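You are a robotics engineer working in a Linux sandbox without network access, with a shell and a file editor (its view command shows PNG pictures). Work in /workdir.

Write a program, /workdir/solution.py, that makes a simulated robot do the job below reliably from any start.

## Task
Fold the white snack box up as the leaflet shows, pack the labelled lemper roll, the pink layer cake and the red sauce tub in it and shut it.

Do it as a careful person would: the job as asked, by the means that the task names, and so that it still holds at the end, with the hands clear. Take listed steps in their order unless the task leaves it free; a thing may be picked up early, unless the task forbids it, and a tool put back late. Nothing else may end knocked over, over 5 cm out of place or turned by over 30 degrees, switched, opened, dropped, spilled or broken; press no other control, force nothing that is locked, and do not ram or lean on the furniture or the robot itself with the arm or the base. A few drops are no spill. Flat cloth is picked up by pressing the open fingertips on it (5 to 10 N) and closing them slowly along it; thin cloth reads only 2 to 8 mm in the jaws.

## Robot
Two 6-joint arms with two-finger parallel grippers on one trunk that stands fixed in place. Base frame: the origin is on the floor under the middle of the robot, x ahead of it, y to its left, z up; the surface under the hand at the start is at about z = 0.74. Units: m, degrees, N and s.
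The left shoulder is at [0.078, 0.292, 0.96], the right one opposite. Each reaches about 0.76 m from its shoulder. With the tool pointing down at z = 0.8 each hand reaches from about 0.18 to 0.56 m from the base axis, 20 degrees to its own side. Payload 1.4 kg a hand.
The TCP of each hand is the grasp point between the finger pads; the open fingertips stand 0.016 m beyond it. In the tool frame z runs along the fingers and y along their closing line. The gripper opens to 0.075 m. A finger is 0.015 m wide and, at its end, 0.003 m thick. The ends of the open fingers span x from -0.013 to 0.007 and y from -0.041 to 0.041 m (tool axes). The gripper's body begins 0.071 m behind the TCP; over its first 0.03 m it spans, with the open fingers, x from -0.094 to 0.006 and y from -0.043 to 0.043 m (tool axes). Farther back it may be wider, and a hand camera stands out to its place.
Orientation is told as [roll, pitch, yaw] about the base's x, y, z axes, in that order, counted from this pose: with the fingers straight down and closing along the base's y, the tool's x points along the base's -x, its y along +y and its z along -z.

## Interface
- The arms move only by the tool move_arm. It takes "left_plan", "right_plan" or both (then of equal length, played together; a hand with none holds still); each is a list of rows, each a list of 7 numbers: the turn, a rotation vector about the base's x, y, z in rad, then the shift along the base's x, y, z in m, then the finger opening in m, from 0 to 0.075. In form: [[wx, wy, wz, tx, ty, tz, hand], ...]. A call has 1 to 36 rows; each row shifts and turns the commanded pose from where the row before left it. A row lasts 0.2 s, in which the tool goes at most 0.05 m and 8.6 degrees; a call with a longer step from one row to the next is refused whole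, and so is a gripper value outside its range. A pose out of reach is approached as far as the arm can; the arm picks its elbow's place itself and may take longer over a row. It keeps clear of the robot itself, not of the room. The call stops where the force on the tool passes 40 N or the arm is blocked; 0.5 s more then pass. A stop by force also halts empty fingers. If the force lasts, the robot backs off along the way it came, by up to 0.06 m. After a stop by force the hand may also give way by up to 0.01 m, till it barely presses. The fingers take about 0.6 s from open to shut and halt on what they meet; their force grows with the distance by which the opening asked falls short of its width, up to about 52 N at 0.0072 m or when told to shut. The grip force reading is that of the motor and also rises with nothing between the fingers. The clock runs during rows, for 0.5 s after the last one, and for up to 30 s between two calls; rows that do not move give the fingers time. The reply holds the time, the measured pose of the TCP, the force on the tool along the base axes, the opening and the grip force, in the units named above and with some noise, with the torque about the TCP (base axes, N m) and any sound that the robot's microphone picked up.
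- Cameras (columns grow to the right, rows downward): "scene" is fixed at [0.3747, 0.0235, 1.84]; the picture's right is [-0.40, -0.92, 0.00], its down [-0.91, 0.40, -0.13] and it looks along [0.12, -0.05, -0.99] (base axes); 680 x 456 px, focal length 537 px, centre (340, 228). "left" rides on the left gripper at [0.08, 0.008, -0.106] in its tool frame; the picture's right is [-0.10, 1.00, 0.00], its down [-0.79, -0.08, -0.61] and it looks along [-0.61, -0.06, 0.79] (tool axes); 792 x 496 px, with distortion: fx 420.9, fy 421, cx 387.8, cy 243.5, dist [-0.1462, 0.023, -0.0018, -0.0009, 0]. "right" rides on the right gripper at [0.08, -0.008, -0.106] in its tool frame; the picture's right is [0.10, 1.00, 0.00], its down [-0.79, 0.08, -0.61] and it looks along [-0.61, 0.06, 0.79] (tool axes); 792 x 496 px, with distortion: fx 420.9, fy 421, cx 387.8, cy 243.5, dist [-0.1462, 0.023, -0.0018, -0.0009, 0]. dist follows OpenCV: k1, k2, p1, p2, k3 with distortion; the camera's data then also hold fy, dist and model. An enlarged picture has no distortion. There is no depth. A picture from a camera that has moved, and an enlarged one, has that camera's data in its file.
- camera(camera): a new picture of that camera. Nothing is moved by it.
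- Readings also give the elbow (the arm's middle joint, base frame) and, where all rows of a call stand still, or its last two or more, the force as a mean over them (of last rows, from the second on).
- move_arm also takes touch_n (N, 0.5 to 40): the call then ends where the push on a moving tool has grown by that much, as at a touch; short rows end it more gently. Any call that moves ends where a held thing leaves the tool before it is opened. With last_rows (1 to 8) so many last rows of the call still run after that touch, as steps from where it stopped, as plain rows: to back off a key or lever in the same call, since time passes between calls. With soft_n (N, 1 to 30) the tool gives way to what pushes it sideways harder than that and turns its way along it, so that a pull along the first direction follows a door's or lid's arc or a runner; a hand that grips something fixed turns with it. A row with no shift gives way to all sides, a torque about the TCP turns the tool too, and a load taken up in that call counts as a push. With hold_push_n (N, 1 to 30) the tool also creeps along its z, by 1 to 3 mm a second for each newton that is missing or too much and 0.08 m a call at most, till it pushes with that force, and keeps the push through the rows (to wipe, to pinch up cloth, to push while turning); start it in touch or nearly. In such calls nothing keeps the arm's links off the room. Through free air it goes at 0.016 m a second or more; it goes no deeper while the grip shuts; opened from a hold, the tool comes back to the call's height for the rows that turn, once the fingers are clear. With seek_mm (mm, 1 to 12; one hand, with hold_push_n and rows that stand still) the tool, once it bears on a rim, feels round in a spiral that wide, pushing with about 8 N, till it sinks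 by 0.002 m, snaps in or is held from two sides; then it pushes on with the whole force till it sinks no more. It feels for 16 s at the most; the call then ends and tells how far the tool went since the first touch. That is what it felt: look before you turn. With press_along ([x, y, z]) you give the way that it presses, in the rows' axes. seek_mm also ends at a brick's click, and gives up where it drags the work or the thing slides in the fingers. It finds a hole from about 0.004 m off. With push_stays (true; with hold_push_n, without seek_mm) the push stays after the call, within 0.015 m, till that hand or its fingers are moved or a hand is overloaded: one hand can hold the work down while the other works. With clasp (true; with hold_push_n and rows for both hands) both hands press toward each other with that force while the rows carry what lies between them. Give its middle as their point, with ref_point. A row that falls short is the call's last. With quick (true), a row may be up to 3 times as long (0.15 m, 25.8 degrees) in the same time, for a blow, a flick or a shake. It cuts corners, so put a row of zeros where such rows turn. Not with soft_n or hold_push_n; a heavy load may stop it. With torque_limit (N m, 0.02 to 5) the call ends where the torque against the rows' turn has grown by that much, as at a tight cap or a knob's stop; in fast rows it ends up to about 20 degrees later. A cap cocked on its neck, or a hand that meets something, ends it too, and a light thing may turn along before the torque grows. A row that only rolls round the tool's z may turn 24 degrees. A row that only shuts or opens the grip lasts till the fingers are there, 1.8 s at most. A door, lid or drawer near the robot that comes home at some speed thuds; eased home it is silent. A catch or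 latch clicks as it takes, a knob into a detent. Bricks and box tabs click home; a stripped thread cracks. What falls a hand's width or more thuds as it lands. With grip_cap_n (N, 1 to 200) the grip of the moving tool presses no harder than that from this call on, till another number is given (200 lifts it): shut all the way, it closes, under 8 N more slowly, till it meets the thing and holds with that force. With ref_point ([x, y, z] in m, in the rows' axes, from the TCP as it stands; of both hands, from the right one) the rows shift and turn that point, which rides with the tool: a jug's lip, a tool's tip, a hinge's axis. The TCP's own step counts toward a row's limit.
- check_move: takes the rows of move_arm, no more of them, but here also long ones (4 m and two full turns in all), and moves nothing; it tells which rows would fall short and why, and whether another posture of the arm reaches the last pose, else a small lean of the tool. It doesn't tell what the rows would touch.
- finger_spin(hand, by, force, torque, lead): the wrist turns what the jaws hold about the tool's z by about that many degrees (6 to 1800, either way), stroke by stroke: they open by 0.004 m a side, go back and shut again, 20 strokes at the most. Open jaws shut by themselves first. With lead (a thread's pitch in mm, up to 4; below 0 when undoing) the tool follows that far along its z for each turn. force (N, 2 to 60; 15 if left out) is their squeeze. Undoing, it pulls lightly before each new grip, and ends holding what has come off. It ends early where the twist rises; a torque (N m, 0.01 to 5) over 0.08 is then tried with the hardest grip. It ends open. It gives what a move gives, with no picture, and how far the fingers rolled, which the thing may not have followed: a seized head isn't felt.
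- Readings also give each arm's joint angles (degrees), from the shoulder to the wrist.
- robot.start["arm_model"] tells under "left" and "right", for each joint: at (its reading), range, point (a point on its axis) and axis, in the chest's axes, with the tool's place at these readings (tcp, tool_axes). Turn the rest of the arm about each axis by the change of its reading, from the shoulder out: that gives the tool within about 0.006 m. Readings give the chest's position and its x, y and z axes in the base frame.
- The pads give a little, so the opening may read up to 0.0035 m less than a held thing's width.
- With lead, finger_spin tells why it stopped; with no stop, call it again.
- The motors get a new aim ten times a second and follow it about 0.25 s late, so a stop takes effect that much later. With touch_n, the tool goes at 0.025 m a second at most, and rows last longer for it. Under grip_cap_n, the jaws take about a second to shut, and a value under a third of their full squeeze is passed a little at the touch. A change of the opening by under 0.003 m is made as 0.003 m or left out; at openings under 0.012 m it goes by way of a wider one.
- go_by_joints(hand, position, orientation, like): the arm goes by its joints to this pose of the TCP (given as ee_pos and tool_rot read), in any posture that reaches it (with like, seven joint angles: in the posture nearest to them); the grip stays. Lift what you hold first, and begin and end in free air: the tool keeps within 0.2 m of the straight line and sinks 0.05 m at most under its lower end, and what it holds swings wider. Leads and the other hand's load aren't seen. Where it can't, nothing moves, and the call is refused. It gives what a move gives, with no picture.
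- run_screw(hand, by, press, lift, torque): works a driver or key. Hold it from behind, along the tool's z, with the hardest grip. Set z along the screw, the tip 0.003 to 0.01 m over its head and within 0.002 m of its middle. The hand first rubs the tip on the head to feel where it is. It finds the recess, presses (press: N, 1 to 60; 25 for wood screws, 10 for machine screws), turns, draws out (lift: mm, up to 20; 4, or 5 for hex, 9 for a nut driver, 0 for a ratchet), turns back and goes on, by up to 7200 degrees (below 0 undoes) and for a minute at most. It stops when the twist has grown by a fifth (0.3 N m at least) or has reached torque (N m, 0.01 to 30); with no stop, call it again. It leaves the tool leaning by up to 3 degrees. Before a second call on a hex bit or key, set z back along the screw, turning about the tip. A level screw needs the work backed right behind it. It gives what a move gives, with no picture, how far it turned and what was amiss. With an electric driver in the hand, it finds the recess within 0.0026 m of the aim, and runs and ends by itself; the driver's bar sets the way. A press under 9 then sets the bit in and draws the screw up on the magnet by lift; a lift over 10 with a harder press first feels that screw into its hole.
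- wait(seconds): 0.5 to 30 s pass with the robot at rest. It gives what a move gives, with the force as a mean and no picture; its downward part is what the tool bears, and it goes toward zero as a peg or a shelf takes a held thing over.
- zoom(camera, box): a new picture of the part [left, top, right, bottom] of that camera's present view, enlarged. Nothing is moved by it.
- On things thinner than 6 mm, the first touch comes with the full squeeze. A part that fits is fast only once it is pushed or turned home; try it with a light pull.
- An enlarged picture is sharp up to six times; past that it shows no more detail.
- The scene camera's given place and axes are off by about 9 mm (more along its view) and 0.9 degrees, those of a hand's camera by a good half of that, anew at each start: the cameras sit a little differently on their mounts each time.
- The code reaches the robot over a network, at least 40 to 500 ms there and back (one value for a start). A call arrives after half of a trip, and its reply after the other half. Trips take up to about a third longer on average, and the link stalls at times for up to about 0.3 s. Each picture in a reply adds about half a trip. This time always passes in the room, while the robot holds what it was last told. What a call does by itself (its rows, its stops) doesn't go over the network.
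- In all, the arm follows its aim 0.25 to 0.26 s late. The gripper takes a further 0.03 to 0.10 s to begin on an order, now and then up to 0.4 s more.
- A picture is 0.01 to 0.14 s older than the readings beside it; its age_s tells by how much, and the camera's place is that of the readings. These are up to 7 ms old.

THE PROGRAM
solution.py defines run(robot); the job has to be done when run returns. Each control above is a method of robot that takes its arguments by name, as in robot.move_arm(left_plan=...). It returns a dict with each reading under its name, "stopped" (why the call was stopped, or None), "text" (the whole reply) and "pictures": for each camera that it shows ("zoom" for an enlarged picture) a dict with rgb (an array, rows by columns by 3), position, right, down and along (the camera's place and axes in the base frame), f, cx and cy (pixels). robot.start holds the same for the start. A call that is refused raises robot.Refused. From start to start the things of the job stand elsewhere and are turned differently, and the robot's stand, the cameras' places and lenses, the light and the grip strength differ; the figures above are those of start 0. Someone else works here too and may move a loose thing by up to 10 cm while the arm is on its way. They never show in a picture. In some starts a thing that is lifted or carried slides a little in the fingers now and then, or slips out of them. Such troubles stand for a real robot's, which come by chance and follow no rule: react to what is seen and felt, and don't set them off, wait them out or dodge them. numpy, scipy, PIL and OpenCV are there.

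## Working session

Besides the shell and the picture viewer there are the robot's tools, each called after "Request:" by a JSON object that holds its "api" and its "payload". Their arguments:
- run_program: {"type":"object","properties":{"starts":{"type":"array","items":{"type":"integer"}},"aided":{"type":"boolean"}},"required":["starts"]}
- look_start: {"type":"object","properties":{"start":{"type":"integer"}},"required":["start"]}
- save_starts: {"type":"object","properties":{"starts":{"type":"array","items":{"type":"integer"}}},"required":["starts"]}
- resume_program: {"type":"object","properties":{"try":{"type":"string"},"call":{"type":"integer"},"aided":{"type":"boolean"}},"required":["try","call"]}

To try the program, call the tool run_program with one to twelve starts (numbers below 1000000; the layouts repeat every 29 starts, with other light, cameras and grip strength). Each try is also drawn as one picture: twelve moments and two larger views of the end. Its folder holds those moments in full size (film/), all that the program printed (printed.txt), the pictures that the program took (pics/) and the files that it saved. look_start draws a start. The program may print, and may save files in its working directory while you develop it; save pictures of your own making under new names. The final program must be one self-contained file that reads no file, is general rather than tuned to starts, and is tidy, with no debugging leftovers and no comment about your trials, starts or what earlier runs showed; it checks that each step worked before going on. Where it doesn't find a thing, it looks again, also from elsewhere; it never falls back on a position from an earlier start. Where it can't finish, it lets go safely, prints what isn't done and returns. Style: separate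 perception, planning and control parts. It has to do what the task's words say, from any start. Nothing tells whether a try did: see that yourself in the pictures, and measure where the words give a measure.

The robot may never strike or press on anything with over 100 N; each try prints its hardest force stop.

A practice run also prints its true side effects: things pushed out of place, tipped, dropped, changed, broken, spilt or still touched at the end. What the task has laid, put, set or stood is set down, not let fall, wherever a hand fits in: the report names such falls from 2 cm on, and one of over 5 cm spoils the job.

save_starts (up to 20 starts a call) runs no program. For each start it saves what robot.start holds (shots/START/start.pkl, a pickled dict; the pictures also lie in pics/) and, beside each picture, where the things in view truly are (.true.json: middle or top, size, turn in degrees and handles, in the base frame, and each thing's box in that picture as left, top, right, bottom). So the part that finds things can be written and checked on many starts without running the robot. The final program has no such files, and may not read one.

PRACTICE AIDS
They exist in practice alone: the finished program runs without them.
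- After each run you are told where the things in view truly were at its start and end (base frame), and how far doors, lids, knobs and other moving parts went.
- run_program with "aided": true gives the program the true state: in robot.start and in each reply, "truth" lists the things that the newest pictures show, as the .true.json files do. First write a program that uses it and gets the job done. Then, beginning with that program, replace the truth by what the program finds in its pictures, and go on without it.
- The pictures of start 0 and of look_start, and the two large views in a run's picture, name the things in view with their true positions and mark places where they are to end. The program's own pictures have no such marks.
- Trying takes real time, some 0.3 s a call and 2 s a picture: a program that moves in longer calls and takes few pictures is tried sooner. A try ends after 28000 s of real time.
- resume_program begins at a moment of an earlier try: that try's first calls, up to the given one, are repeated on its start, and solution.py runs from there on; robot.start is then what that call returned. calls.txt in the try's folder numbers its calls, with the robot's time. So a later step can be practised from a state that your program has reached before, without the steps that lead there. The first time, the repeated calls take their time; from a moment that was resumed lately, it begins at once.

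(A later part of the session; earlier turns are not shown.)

```bash
cd /workdir; cat src/g_job.py
```

```text
# ----------------------------------------------------------------------------
# The job
# ----------------------------------------------------------------------------
class Job:
    def __init__(self, robot):
        self.estimate = Estimate()
        self.arms = Arms(robot, self.estimate)
        self.eyes = Eyes(robot, self.arms)
        self.tabletop, self.bench = self.eyes.tabletop, None
        self.loose, self.packed, self.missed, self.holding = {}, {}, [], set()

    @property
    def carton(self):
        return self.estimate.carton()

    def note(self, text):
        pass

    def persist(self, step, *args, tries=5):
        """Does a step; after a setback clears the hands and does it again."""
        for left in reversed(range(tries)):
            try:
                return step(*args)
            except Setback as setback:
                self.note('setback: %s' % setback)
                self.clear_hands(keep_hold=left == tries - 1)
                if not left:
                    raise
                print('Trying again, for %s.' % setback)

    # Moving the hands

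    def obstacles(self, but=None):
        snacks = [snack.points() for name, snack in self.loose.items() if name != but]
        return np.vstack([carton_points(self.carton, ('base',)), self.tabletop.obstacles()] + snacks)

    def travel(self, hand, goal):
        arms, other = self.arms, OTHER[hand]
        obstacles = np.vstack([self.obstacles(), piece_points(robot_pieces(other, arms.joints(other), arms.opening(other)))])
        arms.swing({hand: plan_travel(hand, arms.aim[hand], goal, obstacles)})
        arms.realign(hand)

    def retire(self, *hands, to=rest_aim):
        for hand in hands:
            if np.linalg.norm(self.arms.aim[hand].point - to(hand).point) > 0.005:
                self.travel(hand, to(hand))

    def let_up(self, *hands, back=0.03):
        aims = {hand: self.arms.aim[hand] for hand in hands}
        self.arms.follow({hand: [aim.relaxed(), aim.withdrawn(back)] for hand, aim in aims.items()}, pace=0.02)

    def press(self, hand, aims):
        """Pushes as hard as the aims ask, or as the robot's force limit allows."""
        try:
            self.arms.follow({hand: aims})
        except Stopped:
            self.arms.follow({hand: [aims[-1].relaxed()], OTHER[hand]: [self.arms.aim[OTHER[hand]]]})

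    def take(self, hand, grip, opening, back, rise=0.0):
        """Comes in along the fingers and shuts them on card."""
        self.travel(hand, grip.but(opening=opening).withdrawn(back).shifted(rise * Z))
        if not self.holding:
            self.confirm_box()
        self.arms.follow({hand: [grip.relaxed().but(opening=opening)]}, pace=0.02)
        self.shut_on_card(hand, [grip.relaxed(), grip], 35)

    def shut_on_card(self, hand, aims, force=25):
        self.arms.follow({hand: aims}, grip_cap_n=force)
        self.check_card(hand)

    def check_card(self, hand):
        if self.arms.opening(hand) < 0.0012:
            raise Setback('the %s hand does not have the card' % hand)

    def let_go(self, hand, opening=0.02, back=0.06, rise=0.015):
        aim = self.arms.aim[hand].relaxed()
        opened = aim.but(opening=opening)
        self.holding.discard(hand)
        self.arms.follow({hand: [aim] + [opened] * 3 + [opened.withdrawn(back).shifted(rise * Z)]}, pace=0.02)

    def clear_hands(self, keep_hold):
        """The hands stop pushing, open, draw back from where they truly are and go to rest."""
        kept = {hand for hand in self.holding if keep_hold and self.arms.opening(hand) > 0.0012}
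        if self.holding and not kept and max(self.carton.bends['inner', side] for side in HAND_AT) < 45:
            self.estimate.expect_bend('front', 61, 5)
        for hand in sorted(set(HANDS) - kept, key=lambda hand: (hand in self.holding, hand)):
            now = self.arms.actual(hand).relaxed()
            if np.linalg.norm(now.point - rest_aim(hand).point) > 0.03:
                now = now.but(opening=min(self.arms.opening(hand) + 0.014, OPEN))
                way = [now] * 4 + [aim for aim in (now.withdrawn(0.04), now.withdrawn(0.09)) if reach_margin(hand, [aim]) > 2]
                try:
                    self.arms.follow({hand: way}, pace=0.02)
                    self.retire(hand)
                except Setback:
                    self.arms.escape(hand, now.opening)
                    self.retire(hand)
        self.holding = kept

    # Finding things

    def views_from_elsewhere(self, *scene_views):
        """Ever more views of the table, for as long as they are asked for; hands that hold the box stay."""
        free = [hand for hand in HANDS if hand not in self.holding]
        for place in (rest_aim, lookout_aim):
            self.retire(*free, to=place)
            yield from (look() for look in scene_views)
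            yield from (self.eyes.view(hand) for hand in free)

    def find_box(self, twists=range(-36, 37, 6), least=0.55):
        for view in self.views_from_elsewhere(lambda: self.eyes.view('scene')):
            if self.eyes.search_box(view, twists, least):
                self.eyes.refine(self.eyes.box_view(), least=least)
                return view
        raise Setback('the box is not to be seen')

    def look_at_box(self, shift=0.006, twist=2, least=0.4):
        self.estimate.doubt_place(shift, twist)
        if self.carton.bends['back'] > 45:
            self.estimate.doubt_bends(['lid', 'flap', ('wing', 1), ('wing', -1)], 1)
        if not self.eyes.refine(self.eyes.box_view(), least=least):
            self.find_box(least=least)
        self.note('looked')

    def confirm_box(self):
        """Makes sure that the box, which no hand holds, has stayed in its place."""
        planned = self.carton
        self.estimate.doubt_place(0.003, 1)
        if not (self.eyes.refine(self.eyes.box_view(), least=0.42) and self.carton.near(planned, 0.007, 3)):
            raise Setback('the box is not where it was')

    def check_bend(self, view, crease, least, most):
        """Measures a crease; one that the view doesn't show is taken to be as expected."""
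        angle = self.eyes.measure_bend(view, crease, 0, most)
        self.note('measured %s %s' % (crease, angle))
        if angle is not None and angle < least:
            raise Setback('a panel has sprung back to %.0f degrees' % angle)

    def find_snacks(self, snacks):
        """Looks round each snack's last place, then all over the table."""
        def area(x, y, half):
            return lambda: self.eyes.close_up(vec(x, y, TABLE) + cuboid((-half, half), (-half, half), (0,)))

        areas = [area(*self.loose[snack.name].foot[:2], 0.13) for snack in snacks if snack.name in self.loose]
        best = {snack.name: (None, 0.3) for snack in snacks}
        for view in self.views_from_elsewhere(*areas, *(area(0.46, y, 0.25) for y in (0.22, -0.38, -0.05))):
            for snack in snacks:
                best[snack.name] = max(best[snack.name], self.eyes.spot(view, snack.at(TABLE * Z, 0)), key=lambda pair: pair[1])
            if min(score for _, score in best.values()) > 0.5:
                break
        for name, (snack, _) in best.items():
            if snack is None:
                raise Setback('the %s is not to be seen' % name)
            self.loose[name] = snack
        self.note('snacks %s' % [float(round(score, 2)) for _, score in best.values()])

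    def calibrate(self, count):
        """Each hand's camera looks at the flat blank, which shows where the hand truly is."""
        views = []
        for hand in HANDS:
            for aim in plan_survey(hand, self.carton)[:count]:
                self.travel(hand, aim)
                view = self.eyes.view(hand)
                if self.estimate.mount_spread(hand) > 0.002:
                    self.estimate.learn_mount(view)
                views += [view] if self.eyes.refine(view, WIDE_SEARCH) else []
            self.retire(hand)
        return views

    def survey(self):
        first = [self.eyes.wrap(self.eyes.robot.start['pictures'][hand], hand) for hand in HANDS]
        for view in first:
            self.estimate.learn_mount(view)
        self.arms.swing({hand: [rest_aim(hand)] for hand in HANDS})
        views = [self.eyes.scene, self.find_box(range(0, 360, 6))] + self.calibrate(3)
        self.eyes.map_table(views + [self.eyes.view(hand) for hand in HANDS])
        side = 1 if cosd(self.carton.yaw) < 0 else -1
        self.bench = Bench(side, self.tabletop.overrun(Bench(side, 0).flat))
        self.find_snacks(SNACKS)

    # Moving the snacks

    def pick(self, snack, grip):
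        """Comes down on a snack in steps, looking again before each, and gives it as it was gripped."""
        hand, arms = grip.hand, self.arms
        self.travel(hand, grip.approach(snack)[0])
        for step, tolerance in ((1, 0.03), (2, 0.015)):
            seen, score = self.eyes.spot(self.eyes.view(hand), snack, in_place=True)
            twist = 0 if seen is None or snack.round else wrap(seen.yaw - snack.yaw, 180)
            self.note('seen %.2f' % score)
            if score < 0.3 or np.linalg.norm(seen.foot - snack.foot) > tolerance or abs(twist) > 25:
                raise Setback('the %s is not where it was' % snack.name)
            snack = self.loose[snack.name] = snack.at(seen.foot, snack.yaw + twist)
            arms.follow({hand: [grip.approach(snack)[step]]})
        arms.follow({hand: [grip.shut(snack)] * 10}, grip_cap_n=snack.squeeze)
        self.note('gripped')
        self.check_grip(snack, grip)
        return snack

    def has(self, snack, grip):
        """The fingers are as wide as the snack, and they feel it or the hand's camera sees it between them."""
        hand, arms = grip.hand, self.arms
        self.note('has force %.1f share %.2f' % (arms.grip_force(hand), self.eyes.colour_share(self.eyes.view(hand), grip.held(snack, arms.actual(hand)))))
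        return abs(arms.opening(hand) - grip.width(snack)) < 0.012 and (
            arms.grip_force(hand) > 0.8 or self.eyes.colour_share(self.eyes.view(hand), grip.held(snack, arms.actual(hand))) > 0.15)

    def check_grip(self, snack, grip):
        if not self.has(snack, grip):
            raise Setback('the %s is not in the fingers' % snack.name)

    def carry(self, grip, stations):
        """Fingers that are told to shut keep their grip under a lower cap, but don't squeeze anew as soft food gives."""
        snack = stations[0]
        self.arms.follow({grip.hand: [aim for _, aim in grip.carry(stations)]}, pace=0.015, in_order=lambda: self.has(snack, grip),
                         grip_cap_n=snack.squeeze * (1 if grip.by_ends(snack) else 0.5))
        self.check_grip(snack, grip)

    def set_down(self, snack, grip):
        hand = grip.hand
        self.arms.follow({hand: [self.arms.aim[hand].but(force=-1.5 * Z)]})
        self.note('set down')
        self.let_go(hand, grip.width(snack) + 0.007, HOVER, 0)

    def put_back(self, grip, stations):
        """After a setback a snack that is still in the fingers goes back the way it came."""
        self.arms.wait(2)
        if self.has(stations[0], grip):
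            way, now = grip.carry(stations), self.arms.actual(grip.hand).relaxed()
            reached = int(np.argmin([np.linalg.norm(aim.point - now.point) for _, aim in way]))
            self.arms.aim[grip.hand] = now.but(opening=way[0][1].opening)
            self.carry(grip, [snack for snack, _ in way[reached::-1]] + stations[:1])
            self.set_down(stations[0], grip)

    def move(self, grip, stations, halts=()):
        """Picks a snack and takes it through its stations; at those numbered in `halts` the box's place is confirmed."""
        self.missed.append(stations[0].foot)
        stations = [self.pick(stations[0], grip)] + stations[1:]
        self.missed.pop()
        try:
            for first, last in zip((0,) + halts, halts + (len(stations),)):
                self.carry(grip, stations[first:last + 1])
                if last in halts:
                    self.confirm_box()
        except Setback:
            self.note('trouble')
            self.put_back(grip, stations)
            raise
        self.set_down(stations[0], grip)
        self.loose[stations[0].name] = stations[-1]

    def misses(self, snack):
        """How many picks have failed at the place where a snack stands; each rules out the grip that was tried."""
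        return sum(np.linalg.norm(foot - snack.foot) < 0.02 for foot in self.missed)

    def park(self, name):
        """Moves a snack that is in the way, or that could not be packed as it stands."""
        self.find_box()
        self.find_snacks([self.loose[name]])
        snack, obstacles = self.loose[name], self.obstacles(but=name)
        swept = swept_points(self.carton, self.bench, self.tabletop)
        if crowding(snack.foot, swept, []) > 0.008 or not any(packing_grips(snack, obstacles)):
            self.move_aside(snack, swept)

    def move_aside(self, snack, swept):
        others = [other for other in self.loose.values() if other is not snack]
        plan = plan_parking(snack, others, swept, self.tabletop, self.obstacles(but=snack.name), self.misses(snack))
        if plan is None:
            raise Setback('the %s cannot be moved aside' % snack.name)
        self.move(*plan)
        parked = self.loose[snack.name]
        self.find_snacks([parked])
        if np.linalg.norm(self.loose[snack.name].foot - parked.foot) > 0.04:
            raise Setback('the %s is not where it was put' % snack.name)

    def make_room(self):
        for snack in SNACKS:
            self.persist(self.park, snack.name)

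    def lies_in_box(self, name):
        self.find_snacks([self.loose[name]])
        return (abs(self.carton.local(self.loose[name].foot))[:2] < (85, 55)).all()

    def way_into_box(self, name):
        """The plan for packing a snack; one that allows none as it stands is first put where it does."""
        for _ in range(3):
            snack = self.loose[name]
            plan = plan_packing(snack, self.carton, self.obstacles(but=name), self.misses(snack))
            if plan:
                return plan
            self.move_aside(snack, carton_points(self.carton))
        raise Setback('there is no way to get the %s into the box' % name)

    def pack(self, name):
        self.look_at_box()
        if not self.carton.near(WORK_PLACE, 0.03, 9):
            self.fetch_box()
        if not self.lies_in_box(name):
            self.move(*self.way_into_box(name), halts=(3, 4))
            self.retire(*HANDS)
            self.look_at_box()
            if not self.lies_in_box(name):
                raise Setback('the %s is not in the box' % name)
        self.packed[name] = self.loose.pop(name)

    # Bringing the blank to the bench

    def bring_blank(self):
        for _ in range(8):
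            self.find_box()
            self.note('blank')
            carton, goal = self.carton, self.bench.flat
            if carton.near(goal, 0.014, 4):
< truncated lines 314-323 >
...15)
            self.note('slid')
            self.let_up(*strokes)
            end = carton.towards(way[max(map(len, strokes.values())) - 1], FOLLOWS)
            self.estimate.expect_place(end.centre, end.yaw, 0.02, 6)
        raise Setback('the blank does not follow the fingers')

    def lay_out(self):
        """Leaves the flat blank at its place on the bench, with room round it."""
        self.make_room()
        if not self.carton.near(self.bench.flat, 0.014, 4):
            self.bring_blank()
            self.make_room()
        self.calibrate(5)
        self.look_at_box()

    # Folding

    def tip_base(self, hand, hold):
        """With the back wall held flat, the base is raised and let down again; gives the tilt that it keeps."""
        side, arms = self.bench.side, self.arms
        push = self.carton.axes[:, 1]
        self.estimate.flat = 'back'
        for squeeze in (9.5, 10.5, 11.5, 11.5):
            self.travel(hand, plan_raising(self.carton, side, squeeze)[0].relaxed().shifted(0.02 * Z - 0.007 * push))
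            self.estimate.doubt_place(0.003, 1)
            self.eyes.refine(self.eyes.view(hand))
            aims, down = plan_raising(self.carton, side, squeeze), -2.4 * Z * (self.carton.bends['back'] < 2)
            arms.follow({hand: [aims[0].shifted(-0.006 * push).but(force=down), aims[0].but(force=5 * push + down)]}, pace=0.007)
            self.note('edge')
            arms.follow({hand: aims, OTHER[hand]: plan_counter(hold, aims)})
            arms.wait(2)
            self.note('raised')
            off = [aims[-1].relaxed(), aims[-1].relaxed().shifted(-0.09 * push)]
            arms.follow({hand: off, OTHER[hand]: [hold]}, pace=0.02)
            arms.follow({hand: [front_grip(self.carton.bent({'back': 22}), side, -92, 0.05, 23).withdrawn(0.06)]}, pace=0.03)
            tilt = self.eyes.measure_bend(self.eyes.view(hand), 'back', 0, 45)
            self.note('tilt %s' % tilt)
            if tilt is not None and tilt > 18.5:
                return tilt
        self.estimate.flat = 'base'
        raise Setback('the base did not come up')

    def raise_walls(self):
        """Folds the back wall and the front wall, and turns the box with its front toward the robot."""
        bench, side, arms = self.bench, self.bench.side, self.arms
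        self.look_at_box()
        if not self.carton.near(bench.flat, 0.025, 7):
            self.lay_out()
        hand, holder, hold = HAND_AT[-side], HAND_AT[side], back_wall_hold(self.carton, side)
        self.travel(holder, hold.withdrawn(0.03))
        self.confirm_box()
        arms.follow({holder: [hold.relaxed(), hold]})
        tilt = self.tip_base(hand, hold)
        around = front_grip(self.carton, side, -92, 0.05, max(45 - tilt, 0))
        grip = front_grip(self.carton.bent({'back': 45}), side)
        arms.follow({hand: [around.withdrawn(0.04), around, grip.but(opening=0.012)]})
        self.shut_on_card(hand, [grip])
        self.estimate.expect_bend('back', 45, 3)
        self.let_up(holder)
        self.retire(holder)
        self.note('pinched')
        arms.follow({hand: plan_overfolding(self.carton, bench)}, pace=0.02)
        arms.wait(15)
        self.note('overfolded')
        self.check_card(hand)
        arms.follow({hand: plan_front_wall(bench)}, pace=0.02)
        arms.wait(10)
        self.note('front bent')
        eased = bench.turned.bent({'front': 76})
        arms.follow({hand: plan_turning(bench) + [front_grip(eased, side)]}, pace=0.02)
        self.note('turned')
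        self.check_card(hand)
        self.let_go(hand, 0.03, 0.11, 0)
        self.estimate.flat = 'base'
        self.estimate.expect_place(eased.centre, eased.yaw, 0.012, 4)
        self.estimate.expect_bend('front', 68, 5)
        self.estimate.expect_bend('back', 67, 5)
        self.estimate.doubt_bends(['lid'], 2)
        self.retire(hand)
        self.look_at_box()

    def take_box(self, side):
        """A hand takes the box, which no hand holds, and brings it to its place."""
        self.look_at_box()
        self.take(HAND_AT[side], box_hold(self.carton, side).relaxed(), 0.03, 0.055, 0.015)
        self.arms.follow({HAND_AT[side]: plan_squaring(self.carton, side)}, pace=0.015)
        self.estimate.expect_place(WORK_PLACE.centre, WORK_PLACE.yaw, 0.006, 2)
        self.estimate.expect_bend('front', 89, 2)
        self.holding.add(HAND_AT[side])

    def fetch_box(self):
        """Brings the walled box back to its place from wherever it has got to."""
        side = -1 if self.carton.centre[1] > 0 else 1
        self.take_box(side)
        self.let_go(HAND_AT[side])
        self.retire(HAND_AT[side])
        self.look_at_box()

    def hold_box(self, side):
        """The hand of one side comes to hold the box, and the other hand is free."""
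        hand = HAND_AT[side]
        if not self.holding:
            self.look_at_box()
            if self.carton.bends['inner', side] > 45 and not self.carton.near(WORK_PLACE, 0.03, 9):
                self.fetch_box()
            self.take_box(side)
        elif hand not in self.holding:
            self.take(hand, box_hold(self.carton, side), 0.026, 0.055, 0.015)
            self.holding.add(hand)
        if OTHER[hand] in self.holding:
            self.let_go(OTHER[hand])
        self.look_at_box()

    def release_box(self):
        for hand in sorted(self.holding):
            self.let_go(hand)
        self.retire(*HANDS)

    def work(self, hand, aims, **options):
        """One hand goes through its aims while the other holds the box against it."""
        holder = OTHER[hand]
        hold = self.arms.aim[holder]
        self.arms.follow({hand: aims + aims[-1:], holder: plan_bracing(hold, aims) + [hold]}, **options)
        self.check_card(holder)

    def fold_ear(self, ear, side):
        self.hold_box(-side)
        hand, carton = HAND_AT[side], self.carton
        if ear == 'front ear':
            aims = plan_front_ear(carton, side)
            self.travel(hand, aims[0].withdrawn(0.06))
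        else:
            aims = plan_back_ear(carton, side)
            self.travel(hand, aims[0].shifted(0.05 * side * carton.axes[:, 0] + 0.01 * Z))
            self.estimate.expect_bend('back', 57, 5)
        self.work(hand, aims)
        self.estimate.expect_bend((ear, side), 93, 5)
        self.note(ear)
        self.check_bend(self.eyes.view(hand) if ear == 'front ear' else self.eyes.box_view(), (ear, side), 60, 125)

    def right_back_wall(self, side):
        self.hold_box(-side)
        hand, aims = HAND_AT[side], plan_righting(self.carton, side)
        self.travel(hand, aims[0])
        self.arms.follow({hand: aims[1:]}, pace=0.015)
        self.estimate.expect_bend('back', 80, 3)
        self.eyes.measure_bend(self.eyes.box_view(), 'back', 60, 95)

    def roll_side_wall(self, side):
        """The holder tips the box about a line on its own side, so that a finger gets under the free edge."""
        self.hold_box(-side)
        hand, holder, arms, carton = HAND_AT[side], HAND_AT[-side], self.arms, self.carton
        pivot = 98 if carton.bends['inner', -side] > 45 else 150
        aims, hold, out = plan_side_wall(carton, side), arms.aim[holder], side * carton.axes[:, 0]
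        under = aims[0].relaxed()
        self.travel(hand, under.shifted(0.035 * out + 0.01 * Z))
        arms.follow({holder: [hold.relaxed(), hold.relaxed().turned(carton.at(-pivot * side, 0), carton.axes[:, 1], -8 * side)]})
        self.note('tilted')
        arms.follow({hand: [under.shifted(0.03 * out), under]})
        arms.follow({hand: aims[:1], holder: [hold.relaxed(), hold]})
        self.work(hand, aims[1:])
        self.note('laid over lag %.0f' % (arms.lag(hand)[2] * 1e3))
        beside = np.array([carton.at(side * x, y) for x in (150, 220) for y in (-45, 45)])
        if arms.lag(hand)[2] < -0.003 and self.eyes.shows_card(beside):
            raise Setback('the finger missed the edge of a side wall')
        arms.follow({hand: plan_tuck(carton, side)})
        self.note('tucked')
        heard = arms.clicks
        for force in (25, 35, 50):
            arms.follow({hand: [arms.aim[hand].relaxed().but(opening=0.0)] * 3}, grip_cap_n=force)
            if arms.opening(hand) < 0.0115:
                break
        self.note('shut %d' % force)
        if arms.opening(hand) < 0.005:
            raise Setback('a side wall is not between the fingers')
        arms.follow({hand: [side_hold(carton, side, 0.0, 0)]}, grip_cap_n=25)
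        for _ in range(5):
            clicked = arms.clicks >= heard + 2
            self.press(hand, [side_hold(carton, side, 0.0, 16)] * 3)
            self.press(hand, [side_hold(carton, side, 0.013, press) for press in (16, 26, 26)])
            self.note('press')
            if clicked:
                break
        if arms.clicks == heard:
            raise Setback('the tabs of a side wall did not click home')
        arms.follow({hand: [side_hold(carton, side, 0.013, 8), side_hold(carton, side, 0.0, 8)]}, grip_cap_n=20)
        for crease in ('outer', 'rim', 'inner', 'front ear', 'back ear'):
            self.estimate.expect_bend((crease, side), 90, 1)
        for wall in ('front', 'back'):
            self.estimate.expect_bend(wall, 88, 2)
        self.holding.add(hand)
        self.note('clicks %d' % (arms.clicks - heard))

    def fold_flap(self, side):
        self.hold_box(-side)
        hand, aims = HAND_AT[side], plan_flap(self.carton, side)
        self.take(hand, aims[0].relaxed(), 0.06, 0.04)
        self.work(hand, aims[:4])
        self.note('flap turned')
        self.work(hand, aims[4:] + aims[-1:] * 5, pace=0.008)
        self.note('flap pushed')
        self.work(hand, [aims[-2].relaxed(), aims[-2].relaxed().shifted(0.02 * Z).withdrawn(0.06)])
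        self.estimate.expect_bend('flap', 62, 2)

    def fold_wing(self, side):
        """The wing has come round if the fingers then shut on two layers of card."""
        hand = HAND_AT[side]
        for peak in (6.7, 7.5, 8.3):
            self.hold_box(-side)
            push, squeeze, leave = plan_wing(self.carton, side, peak)
            self.travel(hand, push[0].withdrawn(0.04))
            self.work(hand, push)
            self.note('wing pushed')
            self.work(hand, squeeze, grip_cap_n=20)
            self.note('wing squeezed')
            folded = self.arms.opening(hand) > 0.0048
            self.work(hand, leave)
            self.estimate.expect_bend(('wing', side), *((90, 2) if folded else (15, 12)))
            if folded:
                return
        raise Setback('a wing of the lid did not come round')

    def set_fork(self, side):
        """The fingers get astride the flap's crease, with the flap folded far enough to pass the front wall."""
        hand = HAND_AT[side]
        for lead in (0.7, 1.4, 0.0):
            self.travel(hand, plan_fork_entry(self.carton, side, 0)[0].withdrawn(0.02))
            self.estimate.doubt_bends(['lid', 'flap'], 3)
            self.eyes.refine(self.eyes.view(hand), least=0.4)
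            self.note('looked')
            aims = plan_fork_entry(self.carton, side, lead)
            self.work(hand, aims)
            self.note('entered lag %s' % (self.arms.lag(hand) @ self.carton.axes * 1e3).round())
            if np.linalg.norm(self.arms.lag(hand)) < 0.04:
                self.work(hand, [lid_fork(self.carton, side, self.carton.bends['lid'] + 4)])
                self.note('astride lag %s' % (self.arms.lag(hand) @ self.carton.axes * 1e3).round())
                if abs(self.arms.lag(hand)[2] + 0.004) < 0.016 and self.arms.opening(hand) < FORK + 0.004:
                    return
            self.work(hand, [self.arms.actual(hand).relaxed().but(opening=0.068), aims[0]])
        raise Setback('the flap did not go between the fingers')

    def shut_lid(self, side):
        self.hold_box(-side)
        self.set_fork(side)
        hand, arms, carton, angle = HAND_AT[side], self.arms, self.carton, 54
        self.let_go(OTHER[hand])
        self.retire(OTHER[hand])
        arms.follow({hand: [lid_fork(carton, side, t) for t in (6, 14, 26, 40, angle)]})
        self.note('lid %d lag %.0f' % (angle, arms.lag(hand)[2] * 1e3))
        if arms.lag(hand)[2] > 0.015:
            raise Setback('the lid does not go down')
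        for _ in range(6):
            now = arms.actual(hand)
            spare = (now.point[2] - abs(now.axes[2, 1]) * FORK / 2 - TABLE) / MM - 77
            if spare < 3:
                break
            angle += np.clip(spare / 2, 2, 8)
            arms.follow({hand: [lid_fork(carton, side, angle)]})
            self.note('lid %d' % angle)
        aims = plan_shutting(carton, side, 70)
        arms.follow({hand: aims})
        self.note('shutting lag %.0f' % (arms.lag(hand)[2] * 1e3))
        if arms.lag(hand)[2] > 0.01:
            raise Setback('the lid does not go home')
        arms.wait(7)
        arms.follow({hand: [aims[-1].relaxed(), aims[-1].relaxed().shifted(0.08 * Z)]})
        self.retire(hand)
        for crease in ('lid', 'flap'):
            self.estimate.expect_bend(crease, 90, 2)
        self.look_at_box(0.012, 3)
        self.travel(hand, side_lookout(self.carton, side))
        angle = self.eyes.measure_by_outline(self.eyes.view(hand), 'lid', 30, 92)
        self.note('measured lid %s' % angle)
        self.retire(hand)
        if angle < 82:
            self.estimate.expect_bend('lid', angle, 4)
            raise Setback('the lid has sprung open again')


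def job_steps(job):
    """The steps in the leaflet's order. The ears are folded first on the side whose wall is rolled in last."""
    def first():
        return -job.bench.side

    return ([('find the box and the snacks', job.survey), ('lay the blank out', job.lay_out),
             ('raise the front and back walls', job.raise_walls)]
            + [('fold a %s in' % ear, lambda ear=ear, sign=sign: job.fold_ear(ear, sign * first()))
               for sign in (1, -1) for ear in ('back ear', 'front ear')]
            + [('set the back wall upright', lambda: job.right_back_wall(-first())),
               ('roll the first side wall in', lambda: job.roll_side_wall(-first())),
               ('roll the second side wall in', lambda: job.roll_side_wall(first())), ('let the box go', job.release_box)]
            + [('pack the %s' % snack.name, lambda snack=snack: job.pack(snack.name)) for snack in SNACKS]
            + [('bend the tuck flap', lambda: job.fold_flap(1)), ('bend the right wing', lambda: job.fold_wing(1)),
               ('bend the left wing', lambda: job.fold_wing(-1)), ('shut the lid', lambda: job.shut_lid(-1))])


def run(robot):
    job = Job(robot)
    steps = job_steps(job)
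    for index, (_, step) in enumerate(steps):
        try:
            job.persist(step)
        except Setback as setback:
            print('Stopped, for %s. Not done: %s.' % (setback, '; '.join(name for name, _ in steps[index:])))
            return
    print('The box is folded, packed and shut.')
```

```bash
cd /workdir; sed -n 310,328p src/g_job.py; cat src/d_plan.py | sed -n 1,330p
```

```text
            self.find_box()
            self.note('blank')
            carton, goal = self.carton, self.bench.flat
            if carton.near(goal, 0.014, 4):
                return
            way = plan_slide_way(carton, carton.towards(goal, 1 / FOLLOWS), self.tabletop)
            strokes = plan_slide(way, self.tabletop)
            if strokes is None:
                way = plan_slide_way(carton, Carton(way[-1].centre, carton.yaw), self.tabletop)
                strokes = plan_drag(way, self.tabletop)
            for hand, aims in strokes.items():
                self.travel(hand, aims[0].withdrawn(0.03))
            self.confirm_box()
            self.arms.follow({hand: [aims[0].relaxed()] + aims for hand, aims in strokes.items()}, pace=0.015)
            self.note('slid')
            self.let_up(*strokes)
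            end = carton.towards(way[max(map(len, strokes.values())) - 1], FOLLOWS)
            self.estimate.expect_place(end.centre, end.yaw, 0.02, 6)
        raise Setback('the blank does not follow the fingers')


# ----------------------------------------------------------------------------
# Planning: poses, reach and clearance
# ----------------------------------------------------------------------------
class Setback(Exception):
    """A step that didn't go as planned; it may be tried again."""


OPEN = 0.075
HAND_AT = {-1: 'left', 1: 'right'}
TIP = vec(-1.5, 0, 16) * MM
PLATE = vec(12, 0, -66) * MM


class Aim:
    """A pose for a hand: the tool point `offset` lies at `point` and pushes with `force` and `moment`."""

    def __init__(self, point, axes, opening, offset=TIP, force=0 * Z, moment=0 * Z):
        self.point, self.axes, self.opening = point, axes, opening
        self.offset, self.force, self.moment = offset, force, moment

    def but(self, **changes):
        return Aim(**{**vars(self), **changes})

    def shifted(self, shift):
        return self.but(point=self.point + shift)

    def turned(self, centre, axis, degrees):
        R = turn(axis, degrees)
        return self.but(point=centre + R @ (self.point - centre), axes=R @ self.axes)

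    def relaxed(self):
        return self.but(force=0 * Z, moment=0 * Z)

    def withdrawn(self, distance):
        return self.relaxed().shifted(-distance * self.axes[:, 2])

    def towards(self, other, share):
        mixed = {k: v + share * (vars(other)[k] - v) for k, v in vars(self).items()}
        return Aim(**{**mixed, 'axes': exp_rot(share * log_rot(other.axes @ self.axes.T)) @ self.axes})

    def joints(self, hand):
        return inverse(hand, self.point - self.axes @ self.offset, self.axes)

    def torques(self, hand, q):
        return jacobian(hand, q).T @ np.r_[self.force, self.moment + np.cross(self.axes @ self.offset, self.force)]

    def command(self, hand, q):
        """The joint angles to ask for, so that the soft joints stand at q and give the force."""
        if not (self.force.any() or self.moment.any()):
            return q
        return q + self.torques(hand, q) * (1 / JOINT_STIFFNESS + JOINT_GIVE)


def aim_of(hand, q, opening):
    p, R = forward(hand, q)
    return Aim(p + R @ TIP, R, opening)


def pad(opening, side):
    """The end of one finger's pad in the tool frame; side is the sign of that finger's y."""
    return TIP + Y * side * opening / 2


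def pointing(heading, lean):
    """The direction that is `lean` degrees from straight down toward a level heading."""
    return unit(heading) * sind(lean) - Z * cosd(lean)


def reach_margin(hand, aims):
    """The least joint margin over some aims and over the commands that their forces take."""
    margins = []
    for aim in aims:
        q = aim.joints(hand)
        margins += [joint_margin(q)] + ([] if q is None else [joint_margin(aim.command(hand, q))])
    return min(margins)


def drawn_in(hand, aim):
    """An aim and its stand-ins ever nearer to the shoulder, for a pose at the end of the arm's reach."""
    return (aim.shifted(-back * outward(hand, aim.point)) for back in np.arange(0, 0.025, 0.003))


def trunk_margin(hand, q, opening):
    """How far the hand and wrist stay ahead of the space that the robot keeps for its own trunk."""
    corners = np.vstack(robot_pieces(hand, q, opening)[:-2])
    return np.min(corners[corners[:, 2] < 1.03, 0], initial=1.0) - 0.18


def feasible(hand, aims, obstacles=None, clearance=0.003):
    if reach_margin(hand, aims) < 5:
        return False
    poses = [(aim, aim.joints(hand)) for aim in aims]
    return (all(trunk_margin(hand, aim.command(hand, q), aim.opening) > 0.015 for aim, q in poses) and
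            (obstacles is None or all(room(hand, q, aim.opening, obstacles, clearance) >= clearance for aim, q in poses)))


def gap(pieces, points, beyond=0.06):
    """How near convex pieces come to points; anything farther than `beyond` counts as that far."""
    least = beyond
    for corners in pieces:
        near = points[((points > corners.min(0) - least) & (points < corners.max(0) + least)).all(1)]
        if len(near):
            planes = ConvexHull(corners).equations
            least = min(least, (near @ planes[:, :3].T + planes[:, 3]).max(1).min())
    return least


def rest_aim(hand):
    return Aim(vec(0.27, 0.40 * SIDE[hand], 0.93), TOOL_DOWN, OPEN)


def lookout_aim(hand):
    return Aim(vec(0.34, 0.15 * SIDE[hand], 0.95), tool_frame(pointing(X, 10), x=turn(Z, 20 * SIDE[hand]) @ -X), OPEN)


def room(hand, q, opening, obstacles, beyond=0.06):
    """How far an arm stays from the table and from some points."""
    pieces = robot_pieces(hand, q, opening)
    return min(gap(pieces, obstacles, beyond), np.vstack(pieces)[:, 2].min() - TABLE)


def outward(hand, point):
    return unit(level(point - SHOULDER[hand]))


def plan_travel(hand, start, goal, obstacles, wanted=0.02):
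    """The aims of a way through free air: the first one that keeps clear, else the clearest."""
    def raised(aim, height):
        options = [aim.shifted(height * Z - back * outward(hand, aim.point))
                   for back in (0, 0.04, 0.08, 0.12)]
        return [a for a in options if reach_margin(hand, [a]) > 3][:1]

    def clearance(way):
        joints = [aim.joints(hand) for aim in [start] + way]
        opening = max(start.opening, goal.opening)
        ends = [room(hand, q, opening, obstacles) for q in (joints[0], joints[-1])]
        least = wanted
        for a, b in zip(joints, joints[1:]):
            for share in np.linspace(0, 1, 2 + int(abs(b - a).max() / 0.12))[1:]:
                q = a + (b - a) * share
                allowed = [end + 0.03 * abs(q - e).max() - 0.003 for end, e in zip(ends, (joints[0], joints[-1]))]
                least = min(least, room(hand, q, opening, obstacles) + wanted - min(wanted, *allowed))
        return least

    start, goal = (next((a for a in drawn_in(hand, aim.relaxed()) if reach_margin(hand, [a]) > 0), None) for aim in (start, goal))
    if start is None or goal is None:
        raise Setback('a pose is out of reach of the %s hand' % hand)
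    ways = [[]] + [raised(start, a) * (a > 0) + middle + raised(goal, b) * (b > 0)
                   for middle in ([], [rest_aim(hand)])
                   for a, b in ((0, 0.06), (0.06, 0), (0.06, 0.06), (0, 0.14), (0.14, 0), (0.14, 0.14), (0.24, 0.24))]
    best = (-np.inf, [])
    for way in ways:
        best = max(best, (clearance(way + [goal]), way + [goal]), key=lambda pair: pair[0])
        if best[0] >= wanted:
            break
    return best[1]


def plan_survey(hand, carton):
    """Poses from which a hand's camera sees the flat blank, as unlike each other as may be."""
    s = SIDE[hand]
    middle = vec(np.clip(carton.centre[0], 0.40, 0.46), s * np.clip(s * carton.centre[1], -0.08, 0.2), TABLE)
    aims = [Aim(middle + vec(dx, dy * s, z), tool_frame(pointing(heading, lean), x=turn(Z, roll * s) @ -X), OPEN)
            for dx, dy, z, heading, lean, roll in ((-0.07, 0.04, 0.12, X, 0, 0), (-0.02, 0.10, 0.09, -s * Y, 20, -60),
                                                   (-0.02, 0.02, 0.07, X, 25, 20), (-0.04, -0.02, 0.08, -s * Y, 15, -10),
                                                   (0.0, 0.12, 0.10, -s * Y, 5, -100))]
    return [aim for aim in aims if feasible(hand, [aim])]


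# ----------------------------------------------------------------------------
# Planning: strokes that fold the card
# ----------------------------------------------------------------------------
WORK_PLACE = Carton((0.43, 0.0), 270)


class Bench:
    """The places at which the box is worked on. On side 1 the flat blank has its lid to the robot's right;
    side -1 is the mirror image. `setback` brings the unfolded box nearer to the robot."""

    def __init__(self, side, setback):
        self.side = side
        self.flat = self.place(0.45 - setback, 0.0, 180)
        self.tipped = self.place(0.47 - min(setback, 0.025), 0.15, 148).lying_on('back')
        self.level = self.place(0.44 - min(setback, 0.055), 0.03, 160)
        self.turned = self.place(0.44 - min(setback, 0.02), 0.05, 243)

    def place(self, x, y, yaw):
        return Carton((x, y * self.side), 90 + self.side * (yaw - 90))


def back_wall_hold(carton, side):
    """The open fingertips keep the back wall flat on the table."""
    heading = turn(Z, 7 * side) @ -carton.axes[:, 1]
    return Aim(carton.at(30 * side, 88, 3), tool_frame(pointing(heading, 20), x=heading), OPEN, force=-20 * Z)


def plan_raising(carton, side, squeeze):
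    """The end of one pad bears on the front wall's cut edge and raises the base by friction. An edge that is
    off the table already is taken farther up the pad."""
    push, opening, start = carton.axes[:, 1], 0.03, max(carton.bends['back'], 0)
    axes = tool_frame(pointing(push, 15), x=side * carton.axes[:, 0])
    offset = front_pad(carton, axes, opening) - min(2 * start, 4) * MM * Z
    aims = []
    for t in np.linspace(start, 62, 9):
        tipped = carton.lying_on('back').bent({'back': t})
        lift = np.interp(t, (start, start + 14, 45, 60), (0, 2.2, 2.15, 1.9))
        force = vec(0, np.interp(t, (30, 60), (squeeze, squeeze - 2)), lift)
        aims.append(Aim(tipped.on('front', 35 * side, -126, 0), axes, opening, offset, tipped.frames()['base'][0] @ force))
    return aims


def front_grip(carton, side, y=-74, opening=0.0, tilt=0.0):
    """The hand that raised the base has the front wall, beside the notch."""
    return pinch(carton, 'front', -40 * side, y, 25 * side, side, opening, tilt)


def plan_leading(side, start, end, count, press, pivot=61.5):
    """The hand on the front wall leads the box from one state to another and presses its line y = pivot on the table."""
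    aims = []
    for share in np.linspace(0, 1, count + 1)[1:]:
        carton = start.towards(end, share)
        aim = front_grip(carton, side)
        aims.append(aim.but(force=-press * Z, moment=np.cross(carton.at(0, pivot) - aim.point, -press * Z)))
    return aims


def plan_overfolding(carton, bench):
    """The base is slid aside and laid far over toward the lid, for a wall springs back by almost half."""
    start, end = bench.tipped.bent({'back': 60}), bench.tipped.bent({'back': 148})
    return plan_leading(bench.side, carton.bent({'back': 45}), start, 3, 1) + plan_leading(bench.side, start, end, 6, 5)


def plan_front_wall(bench):
    """The base comes down on the table again, and the front wall is bent past upright."""
    side, level = bench.side, bench.level.lying_on('back').bent({'back': 45})
    halfway = bench.tipped.towards(level, 0.45).bent({'back': 85})
    return (plan_leading(side, bench.tipped.bent({'back': 148}), halfway, 3, 0.5) + plan_leading(side, halfway, level, 2, 0)
            + plan_leading(side, bench.level, bench.level.bent({'front': 45}), 1, 4, 40)
            + plan_leading(side, bench.level.bent({'front': 45}), bench.level.bent({'front': 118}), 4, 3, 40))


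def plan_turning(bench):
    upright = {'front': 90}
    return (plan_leading(bench.side, bench.level.bent({'front': 118}), bench.level.bent(upright), 2, 2, 0)
            + plan_leading(bench.side, bench.level.bent(upright), bench.turned.bent(upright), 6, 0.5, -61.5))


def plan_counter(hold, aims, grip_of_table=0.15):
    """The holding hand's aims: it takes that part of the other hand's level force which the table doesn't."""
    out = []
    for aim in aims:
        size = np.linalg.norm(level(aim.force)) + 1e-9
        out.append(hold.but(force=hold.force - level(aim.force) * max(1 + grip_of_table * hold.force[2] / size, 0)))
    return out


def pinch(carton, name, x, y, slant, camera, opening=0.0, tilt=0.0):
    """Fingertips on a panel's point (x, y), pointing at its crease, slanted in its plane and tilted out of it."""
    R, panel = carton.frames()[name][0], PANELS[name]
    side = X if panel.away[1] else Y
    along = R @ turn(panel.axis, tilt) @ (-panel.away * cosd(slant) - side * sind(slant))
    return Aim(carton.on(name, x, y), tool_frame(along, x=camera * (R @ side)), opening)


def leaning(carton, side, inward, forward, roll=0.0):
    """Tool axes for a hand that comes from one side and from the front; unrolled, its camera is at the front."""
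    along = carton.axes @ vec(-side * np.tan(np.radians(inward)), np.tan(np.radians(forward)), -1)
    return tool_frame(along, x=carton.axes @ vec(side * sind(roll), -cosd(roll), 0))


FINGER_RIBS = np.vstack([np.linspace(FINGER[0][i], FINGER[0][j], 38) for i, j in ((0, 4), (2, 5), (1, 6), (3, 7))]) * MM


def touch(carton, name, x, y, axes, force, opening=0.0, offset=TIP):
    """The finger that `offset` is on, or both, lie against a panel's outer face, the tip over its point (x, y), and push."""
    R, t = carton.frames()[name]
    aim = Aim(carton.on(name, x, y, 0), axes, opening, offset, force * R[:, 2])
    ribs = np.vstack([(FINGER_RIBS + Y * opening / 2) * vec(1, s, 1) for s in (1, -1) if s * offset[1] >= 0])
    ribs = ((ribs - offset) @ axes.T + aim.point - t) @ R / MM
    hull = PANELS[name].hull.astype(np.float32)
    depth = max([0] + [z for u, v, z in ribs if cv2.pointPolygonTest(hull, (float(u), float(v)), False) >= 0])
    return aim.shifted(-depth * MM * R[:, 2])


def front_pad(carton, axes, opening):
    return pad(opening, -np.sign(axes[:, 1] @ carton.axes[:, 1]))


def with_run_out(aims, before, after, back):
    """A stroke with a way in, a second's rest at its end and a way out."""
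    end = aims[-1].relaxed()
    return [aims[0].relaxed().shifted(before)] + aims + aims[-1:] * 5 + [end, end.shifted(after), end.shifted(after).withdrawn(back)]


def plan_front_ear(carton, side):
    """An ear springs back by almost half, so it is pushed round till it lies on its wall."""
    ear, back = ('front ear', side), carton.axes[:, 1]
    aims = [touch(carton.bent({ear: t}), ear, side * 127, -89.5, leaning(carton, side, 30, 15), 3.3)
            for t in (0, 30, 60, 90, 120, 150, 174)]
    return with_run_out(aims, -0.012 * back, 0.01 * back, 0.08)


def plan_back_ear(carton, side):
    """The back wall is not held: it follows the finger forward and then backward."""
    ear, back = ('back ear', side), carton.axes[:, 1]
    stations = ((0, carton.bends['back'], 46, 28), (20, 85, 46, 30), (55, 88, 44, 34), (90, 85, 40, 40),
                (120, 78, 37, 40), (145, 70, 34, 41), (170, 62, 32, 42))
    aims = [touch(carton.bent({ear: t, 'back': wall}), ear, side * 133, 83.5, leaning(carton, side, inward, forward, -21), 2.8)
            for t, wall, inward, forward in stations]
    return with_run_out(aims, 0.008 * back, -0.01 * back, 0.08)


def plan_righting(carton, side):
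    """A push from behind on the lid's wing sets the back wall upright."""
    aims = [touch(carton.bent({'back': t}), ('wing', side), side * 122, 178, leaning(carton, side, 55, 22, -20), force)
            for t, force in ((43, 0), (56, 0.4), (70, 0.7), (82, 1.0), (92, 1.5))]
    out = side * carton.axes[:, 0]
    return [aims[0].shifted(0.05 * out)] + aims + [aims[3].relaxed()] + [aims[2].relaxed().shifted(d * out) for d in (0.02, 0.05)]


def plan_side_wall(carton, side):
    """The leading finger, hooked under the free edge, raises the outer wall and lays the inner wall over level."""
    stations = ((14, 0, 48, 8, 48, 0, 1.0, 0.8), (25, 0, 47, 10, 45, 0, 1.9, 1.2), (42, 0, 43, 15, 42, 0, 1.9, 0.6),
                (65, 0, 35, 22, 42, 0, 1.9, 0), (90, 0, 22, 28, 44, 0, 2.5, 0), (90, 30, 12, 31, 46, 0, 4.5, 0),
                (90, 60, 5, 31, 44, 0.036, 4.5, -0.5), (90, 88, 0, 31, 40, 0.072, 4.5, -1.2))
    aims, inner = [], ('inner', side)
    for outer, rim, inward, forward, reach, opening, push, drag in stations:
        bent, axes = carton.bent({('outer', side): outer, ('rim', side): rim, inner: 0}), leaning(carton, side, inward, forward)
```

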